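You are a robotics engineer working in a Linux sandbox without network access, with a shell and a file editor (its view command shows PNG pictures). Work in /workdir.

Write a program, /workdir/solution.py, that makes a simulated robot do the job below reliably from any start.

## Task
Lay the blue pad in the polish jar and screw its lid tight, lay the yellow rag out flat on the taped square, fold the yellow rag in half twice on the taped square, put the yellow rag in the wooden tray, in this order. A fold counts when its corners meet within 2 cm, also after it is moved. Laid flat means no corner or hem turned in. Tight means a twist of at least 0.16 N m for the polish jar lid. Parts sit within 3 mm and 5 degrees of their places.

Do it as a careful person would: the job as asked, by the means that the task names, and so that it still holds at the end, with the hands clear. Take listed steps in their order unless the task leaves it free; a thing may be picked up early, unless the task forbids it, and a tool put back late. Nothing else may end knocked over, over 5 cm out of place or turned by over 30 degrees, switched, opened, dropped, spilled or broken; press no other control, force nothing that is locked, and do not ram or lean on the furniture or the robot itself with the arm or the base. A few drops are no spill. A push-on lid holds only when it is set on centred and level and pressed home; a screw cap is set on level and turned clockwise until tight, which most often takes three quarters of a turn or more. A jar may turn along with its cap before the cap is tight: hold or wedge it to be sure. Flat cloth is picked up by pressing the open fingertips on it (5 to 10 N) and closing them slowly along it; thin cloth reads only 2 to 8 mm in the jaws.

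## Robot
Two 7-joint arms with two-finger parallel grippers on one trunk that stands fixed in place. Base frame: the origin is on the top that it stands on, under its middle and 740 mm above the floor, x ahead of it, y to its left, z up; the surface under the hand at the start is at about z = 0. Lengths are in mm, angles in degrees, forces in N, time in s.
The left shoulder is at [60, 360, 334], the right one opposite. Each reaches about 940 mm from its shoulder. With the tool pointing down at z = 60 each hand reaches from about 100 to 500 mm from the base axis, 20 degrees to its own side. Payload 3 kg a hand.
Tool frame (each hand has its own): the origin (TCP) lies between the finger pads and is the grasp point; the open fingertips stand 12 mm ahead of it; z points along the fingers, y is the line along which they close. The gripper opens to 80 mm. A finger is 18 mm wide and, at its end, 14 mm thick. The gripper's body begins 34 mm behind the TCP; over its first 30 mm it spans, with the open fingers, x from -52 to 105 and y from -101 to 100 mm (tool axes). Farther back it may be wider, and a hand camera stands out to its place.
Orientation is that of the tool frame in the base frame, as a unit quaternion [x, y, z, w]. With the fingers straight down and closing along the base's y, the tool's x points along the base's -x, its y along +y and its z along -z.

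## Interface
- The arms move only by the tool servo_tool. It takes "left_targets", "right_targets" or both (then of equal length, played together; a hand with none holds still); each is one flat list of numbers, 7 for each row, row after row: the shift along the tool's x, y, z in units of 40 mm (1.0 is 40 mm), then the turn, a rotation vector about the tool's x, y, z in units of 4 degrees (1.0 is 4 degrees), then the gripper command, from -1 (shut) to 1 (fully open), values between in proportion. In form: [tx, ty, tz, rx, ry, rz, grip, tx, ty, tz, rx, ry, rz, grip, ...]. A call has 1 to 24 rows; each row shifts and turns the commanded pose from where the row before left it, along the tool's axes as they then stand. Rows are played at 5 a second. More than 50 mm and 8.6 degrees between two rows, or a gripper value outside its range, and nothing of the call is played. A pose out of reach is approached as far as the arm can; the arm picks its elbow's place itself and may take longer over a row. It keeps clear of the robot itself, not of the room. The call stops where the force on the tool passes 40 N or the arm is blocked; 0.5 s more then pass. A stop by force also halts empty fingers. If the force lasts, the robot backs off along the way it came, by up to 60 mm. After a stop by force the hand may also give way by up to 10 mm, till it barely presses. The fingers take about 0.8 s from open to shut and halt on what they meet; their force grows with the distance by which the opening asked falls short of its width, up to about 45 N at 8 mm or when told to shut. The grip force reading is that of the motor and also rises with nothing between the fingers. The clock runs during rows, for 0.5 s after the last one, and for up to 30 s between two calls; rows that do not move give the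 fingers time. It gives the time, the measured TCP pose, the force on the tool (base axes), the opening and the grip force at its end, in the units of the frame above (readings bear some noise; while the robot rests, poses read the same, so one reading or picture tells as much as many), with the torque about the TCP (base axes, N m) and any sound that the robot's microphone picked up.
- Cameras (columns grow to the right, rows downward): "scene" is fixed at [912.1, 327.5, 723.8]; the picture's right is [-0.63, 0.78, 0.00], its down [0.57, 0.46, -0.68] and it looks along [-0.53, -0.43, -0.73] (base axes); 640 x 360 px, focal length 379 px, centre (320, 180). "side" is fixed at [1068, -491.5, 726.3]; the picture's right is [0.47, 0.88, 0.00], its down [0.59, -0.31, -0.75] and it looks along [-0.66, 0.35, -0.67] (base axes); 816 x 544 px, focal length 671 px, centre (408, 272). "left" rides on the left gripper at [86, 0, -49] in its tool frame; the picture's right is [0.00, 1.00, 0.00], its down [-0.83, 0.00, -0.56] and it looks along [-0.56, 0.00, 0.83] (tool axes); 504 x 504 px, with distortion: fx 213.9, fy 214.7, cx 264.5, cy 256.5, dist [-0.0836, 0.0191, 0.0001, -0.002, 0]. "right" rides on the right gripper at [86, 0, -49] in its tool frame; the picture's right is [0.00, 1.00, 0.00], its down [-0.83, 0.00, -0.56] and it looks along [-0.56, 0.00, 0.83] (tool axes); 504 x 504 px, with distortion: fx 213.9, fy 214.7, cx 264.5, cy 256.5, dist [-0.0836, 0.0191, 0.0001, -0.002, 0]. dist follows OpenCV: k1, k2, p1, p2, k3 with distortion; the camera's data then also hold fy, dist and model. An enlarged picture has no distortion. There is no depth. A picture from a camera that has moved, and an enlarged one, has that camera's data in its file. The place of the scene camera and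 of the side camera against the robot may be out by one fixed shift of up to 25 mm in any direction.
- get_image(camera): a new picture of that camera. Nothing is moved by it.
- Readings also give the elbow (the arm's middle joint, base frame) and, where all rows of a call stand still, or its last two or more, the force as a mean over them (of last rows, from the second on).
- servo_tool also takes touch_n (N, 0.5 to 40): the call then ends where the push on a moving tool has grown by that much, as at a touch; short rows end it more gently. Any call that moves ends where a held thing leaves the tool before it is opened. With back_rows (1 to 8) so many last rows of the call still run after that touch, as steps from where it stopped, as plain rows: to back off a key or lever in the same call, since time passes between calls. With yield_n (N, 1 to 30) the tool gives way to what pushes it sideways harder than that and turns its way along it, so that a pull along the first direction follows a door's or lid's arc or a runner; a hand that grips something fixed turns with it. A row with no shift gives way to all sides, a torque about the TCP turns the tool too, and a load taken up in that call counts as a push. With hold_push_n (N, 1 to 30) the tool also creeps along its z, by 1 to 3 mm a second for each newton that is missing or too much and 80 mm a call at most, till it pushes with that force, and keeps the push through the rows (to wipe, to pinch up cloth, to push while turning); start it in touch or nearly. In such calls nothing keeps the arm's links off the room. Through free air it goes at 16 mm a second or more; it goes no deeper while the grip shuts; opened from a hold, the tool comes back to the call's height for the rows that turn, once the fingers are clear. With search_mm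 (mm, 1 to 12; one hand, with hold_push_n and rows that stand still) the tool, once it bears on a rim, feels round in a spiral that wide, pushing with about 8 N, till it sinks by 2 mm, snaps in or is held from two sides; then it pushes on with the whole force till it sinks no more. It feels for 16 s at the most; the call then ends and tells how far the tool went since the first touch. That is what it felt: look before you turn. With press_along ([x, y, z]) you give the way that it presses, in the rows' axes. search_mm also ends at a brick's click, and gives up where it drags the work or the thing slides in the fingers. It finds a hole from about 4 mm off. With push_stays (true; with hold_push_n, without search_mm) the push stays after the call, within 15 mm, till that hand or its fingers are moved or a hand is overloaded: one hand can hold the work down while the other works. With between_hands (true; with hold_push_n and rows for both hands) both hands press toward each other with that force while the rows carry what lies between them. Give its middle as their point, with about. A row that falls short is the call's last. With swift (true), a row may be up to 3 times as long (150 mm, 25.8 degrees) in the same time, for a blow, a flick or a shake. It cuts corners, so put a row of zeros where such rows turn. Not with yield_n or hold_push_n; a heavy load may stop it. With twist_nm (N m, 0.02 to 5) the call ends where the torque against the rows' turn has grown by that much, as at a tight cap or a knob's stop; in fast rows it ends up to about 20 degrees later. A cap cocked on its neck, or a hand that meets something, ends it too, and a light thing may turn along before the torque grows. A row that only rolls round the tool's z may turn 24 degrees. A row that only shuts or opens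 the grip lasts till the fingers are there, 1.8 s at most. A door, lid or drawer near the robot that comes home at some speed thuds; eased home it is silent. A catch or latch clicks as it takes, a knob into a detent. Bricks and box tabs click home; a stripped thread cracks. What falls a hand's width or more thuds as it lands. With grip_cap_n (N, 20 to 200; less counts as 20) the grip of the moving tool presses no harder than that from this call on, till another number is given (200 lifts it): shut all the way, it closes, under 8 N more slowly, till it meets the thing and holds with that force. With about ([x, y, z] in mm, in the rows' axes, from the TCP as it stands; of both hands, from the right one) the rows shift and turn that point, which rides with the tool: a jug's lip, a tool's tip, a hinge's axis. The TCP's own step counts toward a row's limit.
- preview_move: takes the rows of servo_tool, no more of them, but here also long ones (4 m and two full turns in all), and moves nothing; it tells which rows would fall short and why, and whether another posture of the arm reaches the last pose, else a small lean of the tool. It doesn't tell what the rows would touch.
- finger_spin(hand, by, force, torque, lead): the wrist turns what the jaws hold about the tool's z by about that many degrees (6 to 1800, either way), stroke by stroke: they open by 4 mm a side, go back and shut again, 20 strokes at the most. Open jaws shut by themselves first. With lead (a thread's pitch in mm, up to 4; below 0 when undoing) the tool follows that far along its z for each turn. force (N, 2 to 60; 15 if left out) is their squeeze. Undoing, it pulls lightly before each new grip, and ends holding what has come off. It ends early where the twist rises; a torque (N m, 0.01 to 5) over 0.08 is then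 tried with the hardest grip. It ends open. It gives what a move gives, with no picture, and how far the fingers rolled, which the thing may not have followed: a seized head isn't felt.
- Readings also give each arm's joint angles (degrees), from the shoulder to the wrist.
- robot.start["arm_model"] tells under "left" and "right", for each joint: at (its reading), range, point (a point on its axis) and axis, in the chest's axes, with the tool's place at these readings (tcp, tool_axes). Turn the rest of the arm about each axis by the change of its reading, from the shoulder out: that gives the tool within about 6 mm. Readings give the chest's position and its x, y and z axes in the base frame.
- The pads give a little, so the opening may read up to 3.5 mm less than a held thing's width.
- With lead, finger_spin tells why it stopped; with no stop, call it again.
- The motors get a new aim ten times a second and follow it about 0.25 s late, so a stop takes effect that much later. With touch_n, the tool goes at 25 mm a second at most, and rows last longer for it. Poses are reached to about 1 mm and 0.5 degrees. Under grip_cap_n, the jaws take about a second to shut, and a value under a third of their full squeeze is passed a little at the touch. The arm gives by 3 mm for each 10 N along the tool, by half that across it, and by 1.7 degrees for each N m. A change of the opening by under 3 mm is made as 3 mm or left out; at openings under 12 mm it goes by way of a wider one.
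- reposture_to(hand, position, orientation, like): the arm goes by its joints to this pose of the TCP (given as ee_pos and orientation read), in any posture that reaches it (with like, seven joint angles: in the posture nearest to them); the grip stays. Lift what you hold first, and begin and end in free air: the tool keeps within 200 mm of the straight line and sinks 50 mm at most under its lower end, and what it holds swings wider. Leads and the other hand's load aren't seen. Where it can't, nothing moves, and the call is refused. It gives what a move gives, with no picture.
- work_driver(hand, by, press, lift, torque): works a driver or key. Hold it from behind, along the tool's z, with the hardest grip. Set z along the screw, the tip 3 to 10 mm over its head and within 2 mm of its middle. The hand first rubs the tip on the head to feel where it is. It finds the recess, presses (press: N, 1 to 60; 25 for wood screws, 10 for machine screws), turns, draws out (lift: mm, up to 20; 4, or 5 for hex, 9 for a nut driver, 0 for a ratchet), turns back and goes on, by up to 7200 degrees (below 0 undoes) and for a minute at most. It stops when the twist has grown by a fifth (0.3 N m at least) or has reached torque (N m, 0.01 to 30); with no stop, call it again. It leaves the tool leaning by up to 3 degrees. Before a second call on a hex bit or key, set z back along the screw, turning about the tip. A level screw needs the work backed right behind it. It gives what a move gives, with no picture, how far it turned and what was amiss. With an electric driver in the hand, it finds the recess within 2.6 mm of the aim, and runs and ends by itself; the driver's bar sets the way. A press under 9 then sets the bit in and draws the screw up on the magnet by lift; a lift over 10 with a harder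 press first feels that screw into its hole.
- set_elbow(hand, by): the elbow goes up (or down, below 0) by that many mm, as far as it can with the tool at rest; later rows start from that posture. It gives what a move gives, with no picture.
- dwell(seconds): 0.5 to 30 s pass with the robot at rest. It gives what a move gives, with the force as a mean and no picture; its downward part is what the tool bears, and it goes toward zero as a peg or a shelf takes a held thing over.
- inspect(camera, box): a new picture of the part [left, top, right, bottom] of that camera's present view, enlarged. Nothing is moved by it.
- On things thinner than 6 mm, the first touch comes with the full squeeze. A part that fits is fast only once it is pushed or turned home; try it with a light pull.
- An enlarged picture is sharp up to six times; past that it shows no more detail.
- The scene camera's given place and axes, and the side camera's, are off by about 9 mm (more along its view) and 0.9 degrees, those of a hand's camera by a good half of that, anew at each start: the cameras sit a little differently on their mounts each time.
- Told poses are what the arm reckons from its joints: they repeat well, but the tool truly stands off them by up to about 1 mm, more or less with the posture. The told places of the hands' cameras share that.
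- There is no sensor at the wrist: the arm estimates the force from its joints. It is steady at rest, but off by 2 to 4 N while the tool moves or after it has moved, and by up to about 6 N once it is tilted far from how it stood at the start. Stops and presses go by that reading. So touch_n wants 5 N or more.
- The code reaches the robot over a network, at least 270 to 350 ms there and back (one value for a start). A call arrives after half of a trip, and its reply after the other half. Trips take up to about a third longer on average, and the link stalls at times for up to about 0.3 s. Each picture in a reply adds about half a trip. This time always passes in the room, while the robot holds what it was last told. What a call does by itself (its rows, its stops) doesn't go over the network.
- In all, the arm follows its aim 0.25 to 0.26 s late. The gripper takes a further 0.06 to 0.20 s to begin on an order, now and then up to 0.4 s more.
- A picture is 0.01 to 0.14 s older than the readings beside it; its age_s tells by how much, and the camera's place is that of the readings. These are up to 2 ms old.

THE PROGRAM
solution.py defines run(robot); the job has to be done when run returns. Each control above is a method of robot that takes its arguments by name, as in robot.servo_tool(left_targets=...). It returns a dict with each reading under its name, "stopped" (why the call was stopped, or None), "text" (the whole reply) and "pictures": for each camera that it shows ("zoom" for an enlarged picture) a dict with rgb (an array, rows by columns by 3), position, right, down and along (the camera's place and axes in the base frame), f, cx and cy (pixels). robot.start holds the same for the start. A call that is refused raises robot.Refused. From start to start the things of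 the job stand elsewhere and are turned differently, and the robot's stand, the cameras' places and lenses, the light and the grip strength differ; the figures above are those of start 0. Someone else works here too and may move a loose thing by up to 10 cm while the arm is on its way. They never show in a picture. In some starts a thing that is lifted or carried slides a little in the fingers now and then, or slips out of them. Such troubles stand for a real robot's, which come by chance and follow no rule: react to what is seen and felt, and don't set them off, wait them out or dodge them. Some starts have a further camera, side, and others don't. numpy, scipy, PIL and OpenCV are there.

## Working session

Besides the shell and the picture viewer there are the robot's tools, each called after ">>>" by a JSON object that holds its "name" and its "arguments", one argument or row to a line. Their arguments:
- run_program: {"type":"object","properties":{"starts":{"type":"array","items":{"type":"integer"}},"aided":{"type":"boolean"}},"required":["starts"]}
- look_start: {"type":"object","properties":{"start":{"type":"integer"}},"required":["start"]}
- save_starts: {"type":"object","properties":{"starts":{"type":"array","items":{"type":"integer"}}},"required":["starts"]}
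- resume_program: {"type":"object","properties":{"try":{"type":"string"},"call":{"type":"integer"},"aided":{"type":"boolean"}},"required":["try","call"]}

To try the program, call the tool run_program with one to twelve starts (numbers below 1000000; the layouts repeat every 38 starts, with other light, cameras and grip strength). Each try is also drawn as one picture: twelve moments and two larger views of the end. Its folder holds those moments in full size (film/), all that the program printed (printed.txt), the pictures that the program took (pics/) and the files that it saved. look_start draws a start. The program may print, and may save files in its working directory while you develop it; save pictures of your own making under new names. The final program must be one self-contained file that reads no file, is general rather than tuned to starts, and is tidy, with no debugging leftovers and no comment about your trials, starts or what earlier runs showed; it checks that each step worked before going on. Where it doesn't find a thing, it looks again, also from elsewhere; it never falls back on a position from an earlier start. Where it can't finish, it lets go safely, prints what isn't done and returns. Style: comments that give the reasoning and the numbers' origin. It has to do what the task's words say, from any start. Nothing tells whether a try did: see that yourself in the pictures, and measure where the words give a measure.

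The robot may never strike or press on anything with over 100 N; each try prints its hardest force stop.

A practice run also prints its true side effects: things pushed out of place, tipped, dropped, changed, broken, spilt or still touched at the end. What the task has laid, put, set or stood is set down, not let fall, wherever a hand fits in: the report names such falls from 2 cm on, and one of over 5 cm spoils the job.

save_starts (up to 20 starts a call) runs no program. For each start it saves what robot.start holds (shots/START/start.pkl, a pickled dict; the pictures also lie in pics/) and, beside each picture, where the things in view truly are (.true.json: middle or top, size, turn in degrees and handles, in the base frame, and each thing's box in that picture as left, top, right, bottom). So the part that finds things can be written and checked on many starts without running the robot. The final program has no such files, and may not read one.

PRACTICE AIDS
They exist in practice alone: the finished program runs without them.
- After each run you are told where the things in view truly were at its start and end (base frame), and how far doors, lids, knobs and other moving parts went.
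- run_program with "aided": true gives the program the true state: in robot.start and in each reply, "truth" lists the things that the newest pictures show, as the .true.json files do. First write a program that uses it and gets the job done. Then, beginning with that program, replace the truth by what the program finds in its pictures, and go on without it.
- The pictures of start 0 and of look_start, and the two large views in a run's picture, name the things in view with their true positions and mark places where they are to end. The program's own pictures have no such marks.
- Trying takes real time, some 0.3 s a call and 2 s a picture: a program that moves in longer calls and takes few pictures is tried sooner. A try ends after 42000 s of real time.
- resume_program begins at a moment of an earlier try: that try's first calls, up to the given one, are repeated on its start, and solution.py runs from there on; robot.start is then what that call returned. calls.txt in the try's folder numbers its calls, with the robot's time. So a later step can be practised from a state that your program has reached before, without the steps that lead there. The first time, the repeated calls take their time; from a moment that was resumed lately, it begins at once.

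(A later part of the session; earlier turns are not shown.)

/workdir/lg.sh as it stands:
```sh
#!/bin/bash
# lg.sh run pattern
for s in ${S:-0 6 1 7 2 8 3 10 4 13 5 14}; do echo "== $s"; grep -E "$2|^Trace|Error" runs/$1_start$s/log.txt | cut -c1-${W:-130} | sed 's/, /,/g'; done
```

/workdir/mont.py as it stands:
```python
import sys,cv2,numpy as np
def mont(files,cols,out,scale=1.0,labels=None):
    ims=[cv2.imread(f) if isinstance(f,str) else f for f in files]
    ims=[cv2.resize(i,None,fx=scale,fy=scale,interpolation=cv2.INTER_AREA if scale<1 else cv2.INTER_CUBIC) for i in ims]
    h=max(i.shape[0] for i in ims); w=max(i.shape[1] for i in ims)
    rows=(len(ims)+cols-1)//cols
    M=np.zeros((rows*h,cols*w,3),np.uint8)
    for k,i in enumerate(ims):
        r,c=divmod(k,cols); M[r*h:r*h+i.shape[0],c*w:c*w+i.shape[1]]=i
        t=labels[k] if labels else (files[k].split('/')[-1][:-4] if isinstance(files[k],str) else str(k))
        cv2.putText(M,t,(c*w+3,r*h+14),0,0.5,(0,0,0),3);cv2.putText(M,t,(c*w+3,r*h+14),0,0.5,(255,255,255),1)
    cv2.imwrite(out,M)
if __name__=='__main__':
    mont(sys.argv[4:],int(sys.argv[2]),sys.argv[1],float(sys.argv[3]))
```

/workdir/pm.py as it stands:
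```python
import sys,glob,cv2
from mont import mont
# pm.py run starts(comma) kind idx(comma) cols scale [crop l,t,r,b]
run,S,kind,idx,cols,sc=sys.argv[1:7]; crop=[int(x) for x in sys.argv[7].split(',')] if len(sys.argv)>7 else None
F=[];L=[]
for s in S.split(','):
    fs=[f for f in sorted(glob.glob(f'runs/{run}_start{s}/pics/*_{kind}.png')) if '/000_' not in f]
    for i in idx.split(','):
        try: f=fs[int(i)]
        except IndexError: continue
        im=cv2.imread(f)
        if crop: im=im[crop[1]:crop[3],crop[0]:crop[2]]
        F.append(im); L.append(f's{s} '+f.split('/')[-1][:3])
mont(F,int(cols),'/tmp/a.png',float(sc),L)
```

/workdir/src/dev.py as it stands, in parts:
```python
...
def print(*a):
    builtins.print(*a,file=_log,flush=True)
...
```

>>> {"name": "run_program", "arguments": {
  "starts": [0,1,2,3,4,5,6,7,8,10,13,14],
  "aided": true
}}

```text
start 0: the program ran to its end; ended at 156 s after 59 calls; force stops 1, the hardest at 40 N; side effects: none; picture: runs/034_start0/film.png
truly, at the start (base frame, mm): polish jar middle [467.0, 188.0, 38.0], turned 161.0 degrees; blue polish pad middle [542.0, 163.0, 20.0], turned 161.0 degrees; polish jar lid middle [649.0, 168.0, 16.0], turned 90.0 degrees; yellow rag middle [472.0, -135.0, 19.0], its own corners [[579.0, -167.0, 1.0], [546.0, -86.0, 1.0], [496.0, -42.0, 24.0], [334.0, -226.0, 2.0]], 29% lying open; taped square top [480.0, -140.0, 0.0], turned 90.0 degrees; wooden tray top [545.0, -499.0, 6.0], turned 83.0 degrees; polish board middle [542.0, 163.0, 6.0], turned 161.0 degrees; wooden tray middle [545.0, -499.0, 20.0], turned 83.0 degrees
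truly, at the end (base frame, mm): polish jar middle [467.0, 188.0, 38.0], turned 161.0 degrees; blue polish pad middle [542.0, 163.0, 20.0], turned 161.0 degrees; polish jar lid middle [649.0, 168.0, 16.0], turned 90.0 degrees; yellow rag middle [544.0, -507.0, 10.0], its own corners [[484.0, -404.0, 7.0], [487.0, -404.0, 9.0], [481.0, -403.0, 10.0], [471.0, -419.0, 15.0]], 27% lying open; taped square top [480.0, -140.0, 0.0], turned 90.0 degrees; wooden tray top [545.0, -499.0, 6.0], turned 83.0 degrees; polish board middle [542.0, 163.0, 6.0], turned 161.0 degrees; wooden tray middle [545.0, -499.0, 20.0], turned 83.0 degrees

start 1: the program ran to its end; ended at 99 s after 32 calls; force stops 1, the hardest at 40 N; side effects: none; picture: runs/034_start1/film.png
truly, at the start (base frame, mm): polish jar middle [427.0, 193.0, 38.0], turned 164.0 degrees; blue polish pad middle [635.0, 179.0, 15.0], turned 50.0 degrees; polish jar lid middle [605.0, 108.0, 15.0], turned 114.0 degrees; yellow rag middle [472.0, -135.0, 19.0], its own corners [[579.0, -167.0, 1.0], [546.0, -86.0, 1.0], [496.0, -42.0, 24.0], [334.0, -226.0, 2.0]], 29% lying open; taped square top [480.0, -140.0, 0.0], turned 90.0 degrees; wooden tray top [479.0, -508.0, 6.0], turned 102.0 degrees; polish board middle [504.0, 171.0, 6.0], turned 164.0 degrees; wooden tray middle [479.0, -508.0, 20.0], turned 102.0 degrees
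truly, at the end (base frame, mm): polish jar middle [427.0, 193.0, 38.0], turned 164.0 degrees; blue polish pad middle [635.0, 179.0, 15.0], turned 50.0 degrees; polish jar lid middle [605.0, 108.0, 15.0], turned 114.0 degrees; yellow rag middle [485.0, -162.0, 2.0], its own corners [[677.0, -238.0, 3.0], [667.0, -234.0, 1.0], [292.0, -234.0, 1.0], [302.0, -238.0, 3.0]], 51% lying open; taped square top [480.0, -140.0, 0.0], turned 90.0 degrees; wooden tray top [479.0, -508.0, 6.0], turned 102.0 degrees; polish board middle [504.0, 171.0, 6.0], turned 164.0 degrees; wooden tray middle [479.0, -508.0, 20.0], turned 102.0 degrees

start 2: the program ran to its end; ended at 90 s after 26 calls; force stops 0; side effects: none; picture: runs/034_start2/film.png
truly, at the start (base frame, mm): polish jar middle [461.0, 175.0, 38.0], turned 174.0 degrees; blue polish pad middle [541.0, 166.0, 20.0], turned 174.0 degrees; polish jar lid middle [622.0, 178.0, 19.0], turned -51.0 degrees; yellow rag middle [472.0, -135.0, 19.0], its own corners [[579.0, -167.0, 1.0], [546.0, -86.0, 1.0], [496.0, -42.0, 24.0], [334.0, -226.0, 2.0]], 29% lying open; taped square top [480.0, -140.0, 0.0], turned 90.0 degrees; wooden tray top [473.0, -491.0, 6.0], turned 90.0 degrees; polish board middle [541.0, 166.0, 6.0], turned 174.0 degrees; wooden tray middle [473.0, -491.0, 20.0], turned 90.0 degrees
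truly, at the end (base frame, mm): polish jar middle [461.0, 175.0, 38.0], turned 174.0 degrees; blue polish pad middle [541.0, 166.0, 20.0], turned 174.0 degrees; polish jar lid middle [622.0, 178.0, 19.0], turned -51.0 degrees; yellow rag middle [480.0, -157.0, 3.0], its own corners [[690.0, -187.0, 1.0], [637.0, -273.0, 1.0], [267.0, -222.0, 1.0], [319.0, -237.0, 1.0]], 56% lying open; taped square top [480.0, -140.0, 0.0], turned 90.0 degrees; wooden tray top [473.0, -491.0, 6.0], turned 90.0 degrees; polish board middle [541.0, 166.0, 6.0], turned 174.0 degrees

start 3: the program ran to its end; ended at 155 s after 56 calls; force stops 0; side effects: none; picture: runs/034_start3/film.png
truly, at the start (base frame, mm): polish jar middle [451.0, 167.0, 38.0], turned 174.0 degrees; blue polish pad middle [530.0, 159.0, 20.0], turned 174.0 degrees; polish jar lid middle [632.0, 188.0, 16.0], turned -35.0 degrees; yellow rag middle [472.0, -135.0, 19.0], its own corners [[579.0, -167.0, 1.0], [546.0, -86.0, 1.0], [496.0, -42.0, 24.0], [334.0, -226.0, 2.0]], 29% lying open; taped square top [480.0, -140.0, 0.0], turned 90.0 degrees; wooden tray top [524.0, -503.0, 6.0], turned 92.0 degrees; polish board middle [530.0, 159.0, 6.0], turned 174.0 degrees; wooden tray middle [524.0, -503.0, 20.0], turned 92.0 degrees
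truly, at the end (base frame, mm): polish jar middle [451.0, 167.0, 38.0], turned 174.0 degrees; blue polish pad middle [530.0, 159.0, 20.0], turned 174.0 degrees; polish jar lid middle [632.0, 188.0, 16.0], turned -35.0 degrees; yellow rag middle [524.0, -505.0, 10.0], its own corners [[446.0, -409.0, 7.0], [454.0, -412.0, 9.0], [448.0, -411.0, 10.0], [438.0, -436.0, 15.0]], 27% lying open; taped square top [480.0, -140.0, 0.0], turned 90.0 degrees; wooden tray top [524.0, -503.0, 6.0], turned 92.0 degrees; polish board middle [530.0, 159.0, 6.0], turned 174.0 degrees; wooden tray middle [524.0, -503.0, 20.0], turned 92.0 degrees

start 4: the program ran to its end; ended at 194 s after 70 calls; force stops 1, the hardest at 40 N; side effects: none; picture: runs/034_start4/film.png
truly, at the start (base frame, mm): polish jar middle [424.0, 187.0, 38.0], turned 173.0 degrees; blue polish pad middle [504.0, 177.0, 20.0], turned 173.0 degrees; polish jar lid middle [605.0, 199.0, 17.0], turned -16.0 degrees; yellow rag middle [472.0, -135.0, 19.0], its own corners [[579.0, -167.0, 1.0], [546.0, -86.0, 1.0], [496.0, -42.0, 24.0], [334.0, -226.0, 2.0]], 29% lying open; taped square top [480.0, -140.0, 0.0], turned 90.0 degrees; wooden tray top [534.0, -507.0, 6.0], turned 85.0 degrees; polish board middle [504.0, 177.0, 6.0], turned 173.0 degrees; wooden tray middle [534.0, -507.0, 20.0], turned 85.0 degrees
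truly, at the end (base frame, mm): polish jar middle [424.0, 187.0, 38.0], turned 173.0 degrees; blue polish pad middle [504.0, 177.0, 20.0], turned 173.0 degrees; polish jar lid middle [605.0, 199.0, 17.0], turned -16.0 degrees; yellow rag middle [531.0, -509.0, 10.0], its own corners [[456.0, -418.0, 7.0], [467.0, -413.0, 9.0], [460.0, -410.0, 15.0], [462.0, -411.0, 16.0]], 26% lying open; taped square top [480.0, -140.0, 0.0], turned 90.0 degrees; wooden tray top [534.0, -507.0, 6.0], turned 85.0 degrees; polish board middle [504.0, 177.0, 6.0], turned 173.0 degrees; wooden tray middle [534.0, -507.0, 20.0], turned 85.0 degrees

start 5: the program ran to its end; ended at 110 s after 33 calls; force stops 1, the hardest at 40 N; side effects: none; picture: runs/034_start5/film.png
truly, at the start (base frame, mm): polish jar middle [460.0, 180.0, 38.0], turned 164.0 degrees; blue polish pad middle [537.0, 157.0, 20.0], turned 164.0 degrees; polish jar lid middle [650.0, 158.0, 15.0], turned -65.0 degrees; yellow rag middle [472.0, -135.0, 19.0], its own corners [[579.0, -167.0, 1.0], [546.0, -86.0, 1.0], [496.0, -42.0, 24.0], [334.0, -226.0, 2.0]], 29% lying open; taped square top [480.0, -140.0, 0.0], turned 90.0 degrees; wooden tray top [474.0, -490.0, 6.0], turned 93.0 degrees; polish board middle [537.0, 157.0, 6.0], turned 164.0 degrees; wooden tray middle [474.0, -490.0, 20.0], turned 93.0 degrees
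truly, at the end (base frame, mm): polish jar middle [460.0, 180.0, 38.0], turned 164.0 degrees; blue polish pad middle [537.0, 157.0, 20.0], turned 164.0 degrees; polish jar lid middle [650.0, 158.0, 15.0], turned -65.0 degrees; yellow rag middle [482.0, -161.0, 3.0], its own corners [[646.0, -291.0, 1.0], [684.0, -171.0, 1.0], [323.0, -231.0, 1.0], [273.0, -233.0, 5.0]], 60% lying open; taped square top [480.0, -140.0, 0.0], turned 90.0 degrees; wooden tray top [474.0, -490.0, 6.0], turned 93.0 degrees; polish board middle [537.0, 157.0, 6.0], turned 164.0 degrees; wooden tray middle [474.0, -490.0, 20.0], turned 93.0 degrees

start 6: the program ran to its end; ended at 157 s after 57 calls; force stops 0; side effects: none; picture: runs/034_start6/film.png
truly, at the start (base frame, mm): polish jar middle [465.0, 148.0, 38.0], turned -163.0 degrees; blue polish pad middle [541.0, 171.0, 20.0], turned -163.0 degrees; polish jar lid middle [646.0, 196.0, 19.0], turned 62.0 degrees; yellow rag middle [472.0, -135.0, 19.0], its own corners [[579.0, -167.0, 1.0], [546.0, -86.0, 1.0], [496.0, -42.0, 24.0], [334.0, -226.0, 2.0]], 29% lying open; taped square top [480.0, -140.0, 0.0], turned 90.0 degrees; wooden tray top [526.0, -499.0, 6.0], turned 98.0 degrees; polish board middle [541.0, 171.0, 6.0], turned -163.0 degrees; wooden tray middle [526.0, -499.0, 20.0], turned 98.0 degrees
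truly, at the end (base frame, mm): polish jar middle [465.0, 148.0, 38.0], turned -163.0 degrees; blue polish pad middle [541.0, 171.0, 20.0], turned -163.0 degrees; polish jar lid middle [646.0, 196.0, 19.0], turned 62.0 degrees; yellow rag middle [526.0, -503.0, 11.0], its own corners [[437.0, -424.0, 7.0], [437.0, -426.0, 9.0], [427.0, -426.0, 9.0], [429.0, -451.0, 11.0]], 26% lying open; taped square top [480.0, -140.0, 0.0], turned 90.0 degrees; wooden tray top [526.0, -499.0, 6.0], turned 98.0 degrees; polish board middle [541.0, 171.0, 6.0], turned -163.0 degrees; wooden tray middle [526.0, -499.0, 20.0], turned 98.0 degrees

start 7: the program ran to its end; ended at 155 s after 56 calls; force stops 0; side effects: none; picture: runs/034_start7/film.png
truly, at the start (base frame, mm): polish jar middle [433.0, 179.0, 38.0], turned 180.0 degrees; blue polish pad middle [513.0, 178.0, 20.0], turned 180.0 degrees; polish jar lid middle [633.0, 178.0, 18.0], turned -163.0 degrees; yellow rag middle [472.0, -135.0, 19.0], its own corners [[579.0, -167.0, 1.0], [546.0, -86.0, 1.0], [496.0, -42.0, 24.0], [334.0, -226.0, 2.0]], 29% lying open; taped square top [480.0, -140.0, 0.0], turned 90.0 degrees; wooden tray top [570.0, -493.0, 6.0], turned 87.0 degrees; polish board middle [513.0, 178.0, 6.0], turned 180.0 degrees; wooden tray middle [570.0, -493.0, 20.0], turned 87.0 degrees
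truly, at the end (base frame, mm): polish jar middle [433.0, 179.0, 38.0], turned 180.0 degrees; blue polish pad middle [513.0, 178.0, 20.0], turned 180.0 degrees; polish jar lid middle [633.0, 178.0, 18.0], turned -163.0 degrees; yellow rag middle [574.0, -498.0, 10.0], its own corners [[508.0, -394.0, 7.0], [513.0, -399.0, 9.0], [507.0, -397.0, 10.0], [494.0, -418.0, 13.0]], 27% lying open; taped square top [480.0, -140.0, 0.0], turned 90.0 degrees; wooden tray top [570.0, -493.0, 6.0], turned 87.0 degrees; polish board middle [513.0, 178.0, 6.0], turned 180.0 degrees; wooden tray middle [570.0, -493.0, 20.0], turned 87.0 degrees

start 8: the program ran to its end; ended at 147 s after 56 calls; force stops 0; side effects: none; picture: runs/034_start8/film.png
truly, at the start (base frame, mm): polish jar middle [427.0, 191.0, 38.0], turned 173.0 degrees; blue polish pad middle [506.0, 181.0, 20.0], turned 173.0 degrees; polish jar lid middle [618.0, 124.0, 14.0], turned 142.0 degrees; yellow rag middle [472.0, -135.0, 19.0], its own corners [[579.0, -167.0, 1.0], [546.0, -86.0, 1.0], [496.0, -42.0, 24.0], [334.0, -226.0, 2.0]], 29% lying open; taped square top [480.0, -140.0, 0.0], turned 90.0 degrees; wooden tray top [561.0, -490.0, 6.0], turned 86.0 degrees; polish board middle [506.0, 181.0, 6.0], turned 173.0 degrees; wooden tray middle [561.0, -490.0, 20.0], turned 86.0 degrees
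truly, at the end (base frame, mm): polish jar middle [427.0, 191.0, 38.0], turned 173.0 degrees; blue polish pad middle [506.0, 181.0, 20.0], turned 173.0 degrees; polish jar lid middle [618.0, 124.0, 14.0], turned 142.0 degrees; yellow rag middle [562.0, -495.0, 10.0], its own corners [[493.0, -393.0, 7.0], [499.0, -397.0, 9.0], [496.0, -394.0, 10.0], [488.0, -412.0, 15.0]], 26% lying open; taped square top [480.0, -140.0, 0.0], turned 90.0 degrees; wooden tray top [561.0, -490.0, 6.0], turned 86.0 degrees; polish board middle [506.0, 181.0, 6.0], turned 173.0 degrees; wooden tray middle [561.0, -490.0, 20.0], turned 86.0 degrees

start 10: the program ran to its end; ended at 100 s after 30 calls; force stops 0; side effects: none; picture: runs/034_start10/film.png
truly, at the start (base frame, mm): polish jar middle [503.0, 168.0, 38.0], turned -175.0 degrees; blue polish pad middle [583.0, 175.0, 20.0], turned -175.0 degrees; polish jar lid middle [662.0, 182.0, 19.0], turned -175.0 degrees; yellow rag middle [472.0, -135.0, 19.0], its own corners [[579.0, -167.0, 1.0], [546.0, -86.0, 1.0], [496.0, -42.0, 24.0], [334.0, -226.0, 2.0]], 29% lying open; taped square top [480.0, -140.0, 0.0], turned 90.0 degrees; wooden tray top [567.0, -492.0, 6.0], turned 91.0 degrees; polish board middle [583.0, 175.0, 6.0], turned -175.0 degrees; wooden tray middle [567.0, -492.0, 20.0], turned 91.0 degrees
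truly, at the end (base frame, mm): polish jar middle [503.0, 168.0, 38.0], turned -175.0 degrees; blue polish pad middle [583.0, 175.0, 20.0], turned -175.0 degrees; polish jar lid middle [662.0, 182.0, 19.0], turned -175.0 degrees; yellow rag middle [486.0, -162.0, 3.0], its own corners [[672.0, -240.0, 3.0], [675.0, -226.0, 1.0], [303.0, -250.0, 1.0], [296.0, -217.0, 3.0]], 51% lying open; taped square top [480.0, -140.0, 0.0], turned 90.0 degrees; wooden tray top [567.0, -492.0, 6.0], turned 91.0 degrees; polish board middle [583.0, 175.0, 6.0], turned -175.0 degrees; wooden tray middle [567.0, -492.0, 20.0], turned 91.0 degrees

start 13: the program ran to its end; ended at 144 s after 56 calls; force stops 0; side effects: none; picture: runs/034_start13/film.png
truly, at the start (base frame, mm): polish jar middle [629.0, 94.0, 33.0], turned 82.0 degrees; blue polish pad middle [534.0, 183.0, 20.0], turned 163.0 degrees; polish jar lid middle [662.0, 181.0, 14.0], turned -101.0 degrees; yellow rag middle [472.0, -135.0, 19.0], its own corners [[579.0, -167.0, 1.0], [546.0, -86.0, 1.0], [496.0, -42.0, 24.0], [334.0, -226.0, 2.0]], 29% lying open; taped square top [480.0, -140.0, 0.0], turned 90.0 degrees; wooden tray top [498.0, -505.0, 6.0], turned 80.0 degrees; polish board middle [534.0, 183.0, 6.0], turned 163.0 degrees; wooden tray middle [498.0, -505.0, 20.0], turned 80.0 degrees
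truly, at the end (base frame, mm): polish jar middle [629.0, 94.0, 33.0], turned 82.0 degrees; blue polish pad middle [534.0, 183.0, 20.0], turned 163.0 degrees; polish jar lid middle [662.0, 181.0, 14.0], turned -101.0 degrees; yellow rag middle [500.0, -517.0, 11.0], its own corners [[449.0, -407.0, 7.0], [453.0, -407.0, 8.0], [448.0, -403.0, 9.0], [438.0, -451.0, 12.0]], 27% lying open; taped square top [480.0, -140.0, 0.0], turned 90.0 degrees; wooden tray top [498.0, -505.0, 6.0], turned 80.0 degrees; polish board middle [534.0, 183.0, 6.0], turned 163.0 degrees; wooden tray middle [498.0, -505.0, 20.0], turned 80.0 degrees

start 14: the program ran to its end; ended at 102 s after 32 calls; force stops 2, the hardest at 40 N; side effects: none; picture: runs/034_start14/film.png
truly, at the start (base frame, mm): polish jar middle [446.0, 176.0, 38.0], turned 172.0 degrees; blue polish pad middle [526.0, 166.0, 20.0], turned 172.0 degrees; polish jar lid middle [610.0, 171.0, 19.0], turned 82.0 degrees; yellow rag middle [472.0, -135.0, 19.0], its own corners [[579.0, -167.0, 1.0], [546.0, -86.0, 1.0], [496.0, -42.0, 24.0], [334.0, -226.0, 2.0]], 29% lying open; taped square top [480.0, -140.0, 0.0], turned 90.0 degrees; wooden tray top [477.0, -493.0, 6.0], turned 93.0 degrees; polish board middle [526.0, 166.0, 6.0], turned 172.0 degrees; wooden tray middle [477.0, -493.0, 20.0], turned 93.0 degrees
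truly, at the end (base frame, mm): polish jar middle [446.0, 176.0, 38.0], turned 172.0 degrees; blue polish pad middle [526.0, 166.0, 20.0], turned 172.0 degrees; polish jar lid middle [610.0, 171.0, 19.0], turned 82.0 degrees; yellow rag middle [459.0, -154.0, 3.0], its own corners [[655.0, -237.0, 1.0], [630.0, -232.0, 1.0], [260.0, -197.0, 1.0], [279.0, -239.0, 2.0]], 53% lying open; taped square top [480.0, -140.0, 0.0], turned 90.0 degrees; wooden tray top [477.0, -493.0, 6.0], turned 93.0 degrees; polish board middle [526.0, 166.0, 6.0], turned 172.0 degrees; wooden tray middle [477.0, -493.0, 20.0], turned 93.0 degrees
```

```bash
cd /workdir; S="0 1 2 3 4 5 6 7 8 10 13 14" W=115 ./lg.sh 034 "VAR|P. held|ROUGH|^FLAT|  F1|F1 free|  G |  F2 |TRAY|cut" | sed 's/stopped in row//; s/: the force.*//' | grep -v "PC held"
```

```text
== 0
VAR 0 w1 48 sh 0 wc 48 bias 0
    cut 23  4 (right hand)
   P0 held r w2.4 l w7.2
ROUGH [[669,-307,1],[665,19,5],[334,26,18],[294,-295,2]] top 27.0 [326,324,375,331,473,486]
FLAT [[666,-294,1],[629,30,4],[278,20,1],[292,-311,1]] top 20.0 [326,331,374,351,499,479]
   P1 held l w2.4 r w2.4
F1 free [[674,-240,3],[665,-230,1],[293,-232,1],[296,-241,1]] top 17.0 [14,9,378,372,381,369]
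  F1 u[9,0,-372,-369] v[-10,0,-1,-10] max 381
  G wc2.6 | seed 28/26 f-5 n3 sk0 | guide 68/65 f-5 n4 sk-3 | w4.6 94/86 f-2 n6 sk-9
  F2 u[5,0,-2,9] v[-2,0,-13,-24] max 25 top 33.0
   P3 held r w3.4
  TRAY u[0,0,0,17] v[-3,0,-6,-14] max 22 [[-87,-69]] [7.0,9.0,10.0,15.0]
== 1
VAR 1 w1 48 sh -3 wc 48 bias 0
    cut 21  1 (right hand)
   P0 held r w10.4 l w3.6
ROUGH [[651,-336,1],[666,-5,1],[309,-6,19],[300,-299,1]] top 33.0 [331,294,353,357,476,469]
FLAT [[651,-336,1],[667,-5,1],[302,25,1],[289,-303,1]] top 17.0 [331,328,364,366,502,481]
   P1 held l w2.4 r w3.2
F1 free [[677,-238,3],[667,-234,1],[292,-234,1],[302,-238,3]] top 17.0 [11,11,375,375,385,365]
  F1 u[10,0,-375,-365] v[-4,0,0,-4] max 385
    cut 96  5 (left hand): the arm was blocked (arm near the other arm); the commanded pose is now th
    cut 98  3 (left hand): the arm was blocked (arm near the other arm); the commanded pose is now th
    cut 99  2 (left hand): the arm was blocked (arm near the other arm); the commanded pose is now th
Traceback (most recent call last):
== 2
VAR 2 w1 48 sh 3 wc 56 bias 0
   P0 held r w2.3 l w3.1
ROUGH [[694,-275,1],[651,-57,1],[315,18,18],[322,-301,1]] top 29.0 [222,320,373,345,479,410]
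FLAT [[668,-290,1],[635,-64,1],[279,25,1],[292,-310,1]] top 23.0 [228,335,377,367,501,422]
   P1 held l w6.2 r w2.3
F1 free [[690,-187,1],[637,-273,1],[267,-222,1],[319,-237,1]] top 18.0 [101,54,374,373,424,320]
== 3
VAR 3 w1 48 sh 0 wc 56 bias 0
   P0 held r w2.4 l w4.8
ROUGH [[659,-326,1],[663,6,1],[311,18,8],[293,-283,1]] top 24.0 [332,302,369,352,489,469]
FLAT [[655,-322,1],[664,5,1],[298,33,1],[286,-295,2]] top 10.0 [327,328,370,367,503,483]
   P1 held l w2.4 r w2.4
F1 free [[675,-238,2],[666,-229,1],[294,-232,1],[298,-240,3]] top 16.0 [13,9,377,372,381,368]
  F1 u[9,0,-372,-368] v[-9,0,-1,-9] max 381
  G wc5.7 | seed 23/24 f-8 n3 sk4 | guide 57/56 f-7 n4 sk0 | w4.5 82/81 f-5 n2 sk-1
  F2 u[8,0,-2,0] v[-13,0,-11,-13] max 15 top 18.0
   P3 held r w7.8
  TRAY u[-3,0,-1,23] v[-8,0,-6,-17] max 29 [[-93,-67]] [7.0,9.0,10.0,15.0]
== 4
VAR 0 w1 48 sh -3 wc 48 bias 3
    cut 21  7 (right hand)
   P0 held r w0.0 l w3.1
   P0 held r w0.0
   P0 held r w2.4
ROUGH [[659,-332,1],[679,-2,1],[311,14,12],[294,-298,1]] top 19.0 [331,313,367,369,491,486]
FLAT [[657,-316,1],[667,14,1],[295,33,1],[288,-299,1]] top 12.0 [330,332,369,372,503,492]
   P1 held l w2.0 r w0.0
   P1 held r w2.4
F1 free [[674,-240,3],[667,-234,1],[292,-233,5],[297,-239,4]] top 16.0 [9,8,377,375,382,370]
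  F1 u[7,0,-375,-370] v[-6,0,0,-6] max 382
  G wc4.4 | seed 23/22 f-8 n5 sk8 | guide 56/53 f-7 n6 sk2 | w4.1 83/80 f-5 n4 sk-2
  F2 u[9,0,-5,-1] v[-11,0,-8,-13] max 16 top 20.0
   P3 held r w4.1
  TRAY u[6,0,-2,-2] v[-11,0,-7,-5] max 12 [[-88,-75]] [7.0,9.0,15.0,16.0]
== 5
VAR 1 w1 48 sh 3 wc 48 bias 3
    cut 23  4 (right hand)
   P0 held r w0.0 l w3.4
   P0 held r w4.2
ROUGH [[619,-242,5],[662,-4,1],[301,-9,17],[335,-307,1]] top 37.0 [242,300,291,361,394,446]
FLAT [[600,-240,1],[666,-13,1],[299,37,1],[291,-294,1]] top 24.0 [236,331,314,370,409,469]
   P1 held l w2.5 r w2.2
F1 free [[646,-291,1],[684,-171,1],[323,-231,1],[273,-233,5]] top 18.0 [126,50,378,366,329,416]
== 6
VAR 2 w1 56 sh 0 wc 56 bias 3
   P0 held r w2.2 l w3.1
ROUGH [[698,-305,1],[682,27,1],[310,19,7],[325,-311,1]] top 9.0 [332,330,373,372,506,492]
FLAT [[668,-314,1],[667,17,1],[293,28,1],[291,-308,1]] top 6.0 [331,336,377,374,508,497]
   P1 held l w2.5 r w2.5
F1 free [[681,-220,3],[667,-232,1],[292,-235,1],[304,-240,2]] top 14.0 [19,13,378,375,389,363]
  F1 u[14,0,-375,-363] v[12,0,8,3] max 389
  G wc2.2 | seed 32/26 f-9 n11 sk0 | guide 66/59 f-10 n12 sk-1 | w4.3 100/84 f-10 n22 sk-14
  F2 u[14,0,-6,17] v[-1,0,-24,-29] max 33 top 33.0
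   P3 held r w4.0
  TRAY u[-2,0,-1,24] v[0,0,-10,-11] max 28 [[-85,-78]] [7.0,9.0,9.0,11.0]
== 7
VAR 3 w1 56 sh -3 wc 56 bias 3
   P0 held r w2.4 l w9.9
ROUGH [[664,-326,1],[669,5,1],[312,26,1],[291,-301,1]] top 14.0 [331,328,374,358,498,486]
FLAT [[660,-316,1],[657,14,1],[288,23,1],[289,-308,2]] top 6.0 [330,331,371,369,503,489]
   P1 held l w6.4 r w2.7
F1 free [[672,-239,2],[665,-232,1],[292,-234,1],[295,-240,3]] top 16.0 [10,7,377,373,380,370]
  F1 u[7,0,-373,-370] v[-7,0,-1,-7] max 380
  G wc5.5 | seed 26/26 f-6 n2 sk6 | guide 62/61 f-5 n2 sk2 | w4.8 81/81 f-5 n1 sk-2
  F2 u[8,0,-2,0] v[-10,0,-10,-12] max 13 top 18.0
   P3 held r w6.2
  TRAY u[-5,0,-2,20] v[-5,0,-6,-18] max 28 [[-91,-62]] [7.0,9.0,10.0,13.0]
== 8
VAR 0 w1 56 sh 3 wc 48 bias -3
   P0 held r w1.9 l w3.1
ROUGH [[675,-309,1],[665,23,1],[315,17,18],[299,-299,5]] top 22.0 [332,317,376,350,486,487]
FLAT [[671,-312,1],[666,19,1],[307,35,1],[292,-301,1]] top 14.0 [331,336,379,359,503,492]
   P1 held l w2.5 r w2.5
F1 free [[671,-241,2],[664,-230,1],[292,-233,1],[293,-239,3]] top 15.0 [13,6,378,372,379,371]
  F1 u[7,0,-372,-371] v[-11,0,-3,-9] max 379
  G wc5.3 | seed 22/24 f-6 n0 sk-3 | guide 57/57 f-5 n1 sk-5 | w5.0 80/79 f-4 n1 sk-2
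  F2 u[7,0,-4,-3] v[-11,0,-7,-9] max 13 top 21.0
   P3 held r w6.8
  TRAY u[-4,0,-3,16] v[-6,0,-3,-10] max 21 [[-88,-68]] [7.0,9.0,10.0,15.0]
== 10
VAR 1 w1 56 sh 0 wc 48 bias -3
   P0 held r w0.0 l w3.7
   P0 held r w2.2
ROUGH [[646,-334,1],[669,-3,1],[328,10,23],[286,-293,2]] top 25.0 [332,307,362,342,469,480]
FLAT [[648,-313,1],[640,17,1],[286,4,26],[278,-287,1]] top 26.0 [330,292,371,355,482,473]
   P1 held l w2.5 r w2.5
F1 free [[672,-240,3],[675,-226,1],[303,-250,1],[296,-217,3]] top 19.0 [14,34,377,373,369,379]
== 13
VAR 2 w1 56 sh -3 wc 56 bias -3
   P0 held r w2.3 l w7.6
ROUGH [[701,-286,1],[659,42,1],[329,19,19],[328,-291,1]] top 22.0 [331,311,373,331,481,470]
FLAT [[668,-294,1],[638,34,1],[283,21,1],[291,-306,1]] top 17.0 [329,327,377,355,497,486]
   P1 held l w2.5 r w2.5
F1 free [[674,-240,2],[665,-232,1],[293,-235,1],[297,-240,2]] top 14.0 [12,6,377,372,381,368]
  F1 u[9,0,-372,-368] v[-8,0,-2,-7] max 381
  G wc3.1 | seed 26/25 f-7 n4 sk-1 | guide 64/61 f-5 n4 sk-2 | w4.9 93/85 f-2 n6 sk-5
  F2 u[6,0,-5,9] v[-2,0,-12,-21] max 22 top 35.0
   P3 held r w5.2
  TRAY u[1,0,-3,46] v[-4,0,-6,-7] max 49 [[-89,-61]] [7.0,8.0,9.0,12.0]
== 14
VAR 3 w1 56 sh 3 wc 56 bias -3
    cut 21  7 (right hand)
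    cut 29  7 (right hand)
   P0 held r w3.0 l w2.6
ROUGH [[640,-335,1],[669,-9,1],[308,10,9],[344,-295,1]] top 34.0 [327,307,299,362,479,433]
FLAT [[585,-367,1],[646,-55,1],[288,25,1],[302,-299,1]] top 19.0 [318,324,291,367,492,422]
   P1 held l w2.2 r w2.6
F1 free [[655,-237,1],[630,-232,1],[260,-197,1],[279,-239,2]] top 27.0 [25,46,376,372,397,351]
```

```bash
cd /workdir; for r in 032 033 034; do for s in 0 1 2 3 4 5 6 7 8 10 13 14; do f=runs/${r}_start$s/log.txt; grep -q "slid " $f && continue; grep -q TRAY $f || continue; echo "$r/$s $(grep -oE 'ins [0-9]+ zt [0-9]+' $f)"; grep -E "  F2 |P3 w|P3 down|TRAY" $f | sed 's/, /,/g' | cut -c1-90 ; python - $f <<'E'
import sys,re,numpy as np
L=[l for l in open(sys.argv[1]) if l.startswith('  wall')][0]
C=np.array(eval(re.search(r'\[\[.*?\]\]',L).group(0)),float); print('  wall dy',(C[1,1]-C[:,1]).tolist(),'dx',(C[:,0]-C[1,0]).tolist(),'z',C[:,2].tolist())
E
done; done 2>&1 | sed 's/\.0//g'; python pm.py 034 0,3,4,7,8,13 zoom -1 6 0.5
```

```text
032/0 ins 36 zt 70
  F2 u[11,0,-8,-5] v[-14,0,-7,-11] max 20 top 23
   P3 down r z1.3 F4.2
  P3 w 4 u[10,0,-7,-4] v[-14,0,-6,-11] max 19
  TRAY u[1,0,-4,-4] v[-10,0,-6,-5] max 10 [[-79,-73]] [7,9,10,14]
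  wall dy [10, 0, -5, -2] dx [-14, 0, -6, -11] z [1, 1, 1, 6]
032/2 ins 36 zt 100
  F2 u[10,0,-10,10] v[-15,0,-19,-35] max 36 top 31
   P3 down r z1.3 F0.5
  P3 w 3.5 u[8,0,-10,21] v[-15,0,-17,-23] max 32
  TRAY u[2,0,-4,31] v[-15,0,-7,-14] max 35 [[-84,-41]] [7,9,10,13]
  wall dy [7, 0, -3, 29] dx [-14, 0, -15, -20] z [1, 1, 1, 4]
032/4 ins 36 zt 70
  F2 u[31,0,-7,13] v[-32,0,-15,-30] max 44 top 29
   P3 down r z1.4 F4.9
  P3 w 3.1 u[29,0,-7,17] v[-33,0,-15,-30] max 43
  TRAY u[-2,0,-4,24] v[-11,0,-13,-31] max 39 [[-88,-51]] [7,9,8,10]
  wall dy [26, 0, -5, 23] dx [-32, 0, -13, -33] z [1, 1, 1, 2]
032/6 ins 48 zt 100
  F2 u[13,0,-5,0] v[-14,0,-12,-16] max 19 top 28
   P3 down r z1.5 F3
  P3 w 6.2 u[13,0,-5,1] v[-14,0,-12,-15] max 19
  TRAY u[6,0,-2,-1] v[-9,0,-11,-10] max 12 [[-92,-65]] [7,8,8,15]
  wall dy [15, 0, -1, 5] dx [-12, 0, -13, -17] z [1, 1, 1, 2]
032/8 ins 48 zt 70
  F2 u[2,0,-15,-4] v[-4,0,12,-5] max 23 top 28
   P3 down r z1.4 F3.3
  P3 w 3.4 u[1,0,-13,6] v[-4,0,13,-7] max 28
  TRAY u[-12,0,-6,15] v[1,0,15,3] max 28 [[-68,-80]] [7,9,10,16]
  wall dy [0, 0, -7, 15] dx [-4, 0, 12, -5] z [1, 2, 4, 5]
032/13 ins 48 zt 100
  F2 u[27,0,-7,13] v[-29,0,-10,-24] max 39 top 31
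   P3 down r z1.5 F2.8
  P3 w 3.8 u[24,0,-7,17] v[-31,0,-9,-23] max 39
  TRAY u[17,0,-3,27] v[-25,0,-9,-17] max 33 [[-95,-62]] [7,7,7,14]
  wall dy [23, 0, -6, 21] dx [-32, 0, -7, -22] z [1, 1, 1, 2]
033/1 ins 40 zt 100
  F2 u[10,0,-6,-3] v[-13,0,-29,-31] max 32 top 37
   P3 down r z1.7 F3.1
  P3 w 3.6 u[10,0,-5,-2] v[-12,0,-28,-30] max 31
  TRAY u[-4,0,-1,-2] v[-9,0,-29,-30] max 31 [[-67,-44]] [7,9,7,16]
  wall dy [6, 0, 1, 3] dx [-10, 0, -29, -30] z [1, 1, 1, 2]
033/6 ins 48 zt 70
  F2 u[14,0,-7,-2] v[-17,0,-16,-15] max 22 top 23
   P3 down r z1.4 F7
  P3 w 4.3 u[14,0,-7,-2] v[-17,0,-16,-15] max 21
  TRAY u[4,0,-3,-1] v[-13,0,-12,-7] max 13 [[-88,-75]] [7,9,12,13]
  wall dy [16, 0, -1, 3] dx [-14, 0, -16, -14] z [1, 1, 3, 7]
034/0 
  F2 u[5,0,-2,9] v[-2,0,-13,-24] max 25 top 33
   P3 down r z1.9 F1.8
  P3 w 3.2 u[5,0,-3,12] v[-2,0,-14,-24] max 26
  TRAY u[0,0,0,17] v[-3,0,-6,-14] max 22 [[-87,-69]] [7,9,10,15]
  wall dy [4, 0, -1, 17] dx [-3, 0, -12, -19] z [1, 2, 3, 6]
034/3 
  F2 u[8,0,-2,0] v[-13,0,-11,-13] max 15 top 18
   P3 down r z2.5 F2.3
  P3 w 3.3 u[8,0,-2,7] v[-13,0,-11,-15] max 17
  TRAY u[-3,0,-1,23] v[-8,0,-6,-17] max 29 [[-93,-67]] [7,9,10,15]
  wall dy [8, 0, 0, 21] dx [-12, 0, -10, -16] z [1, 2, 2, 8]
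034/4 
  F2 u[9,0,-5,-1] v[-11,0,-8,-13] max 16 top 20
   P3 down r z2.6 F-0.4
  P3 w 4.1 u[9,0,-6,1] v[-11,0,-9,-12] max 17
  TRAY u[6,0,-2,-2] v[-11,0,-7,-5] max 12 [[-88,-75]] [7,9,15,16]
  wall dy [9, 0, -5, 0] dx [-11, 0, -9, -13] z [1, 2, 8, 8]
034/6 
  F2 u[14,0,-6,17] v[-1,0,-24,-29] max 33 top 33
   P3 down r z1.6 F4.3
  P3 w 4 u[14,0,-9,15] v[-3,0,-23,-32] max 34
  TRAY u[-2,0,-1,24] v[0,0,-10,-11] max 28 [[-85,-78]] [7,9,9,11]
  wall dy [5, 0, 4, 30] dx [1, 0, -19, -18] z [1, 3, 1, 3]
034/7 
  F2 u[8,0,-2,0] v[-10,0,-10,-12] max 13 top 18
   P3 down r z1.6 F2
  P3 w 3.1 u[7,0,-3,5] v[-10,0,-10,-13] max 15
  TRAY u[-5,0,-2,20] v[-5,0,-6,-18] max 28 [[-91,-62]] [7,9,10,13]
  wall dy [7, 0, -2, 18] dx [-11, 0, -10, -18] z [1, 1, 1, 6]
034/8 
  F2 u[7,0,-4,-3] v[-11,0,-7,-9] max 13 top 21
   P3 down r z1.6 F3.6
  P3 w 2.8 u[7,0,-5,4] v[-12,0,-8,-11] max 13
  TRAY u[-4,0,-3,16] v[-6,0,-3,-10] max 21 [[-88,-68]] [7,9,10,15]
  wall dy [7, 0, -2, 15] dx [-11, 0, -6, -9] z [1, 1, 3, 7]
034/13 
  F2 u[6,0,-5,9] v[-2,0,-12,-21] max 22 top 35
   P3 down r z1.5 F3.8
  P3 w 3.2 u[6,0,-6,35] v[-2,0,-12,-14] max 41
  TRAY u[1,0,-3,46] v[-4,0,-6,-7] max 49 [[-89,-61]] [7,8,9,12]
  wall dy [4, 0, -4, 40] dx [-3, 0, -11, -15] z [1, 2, 2, 6]
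```

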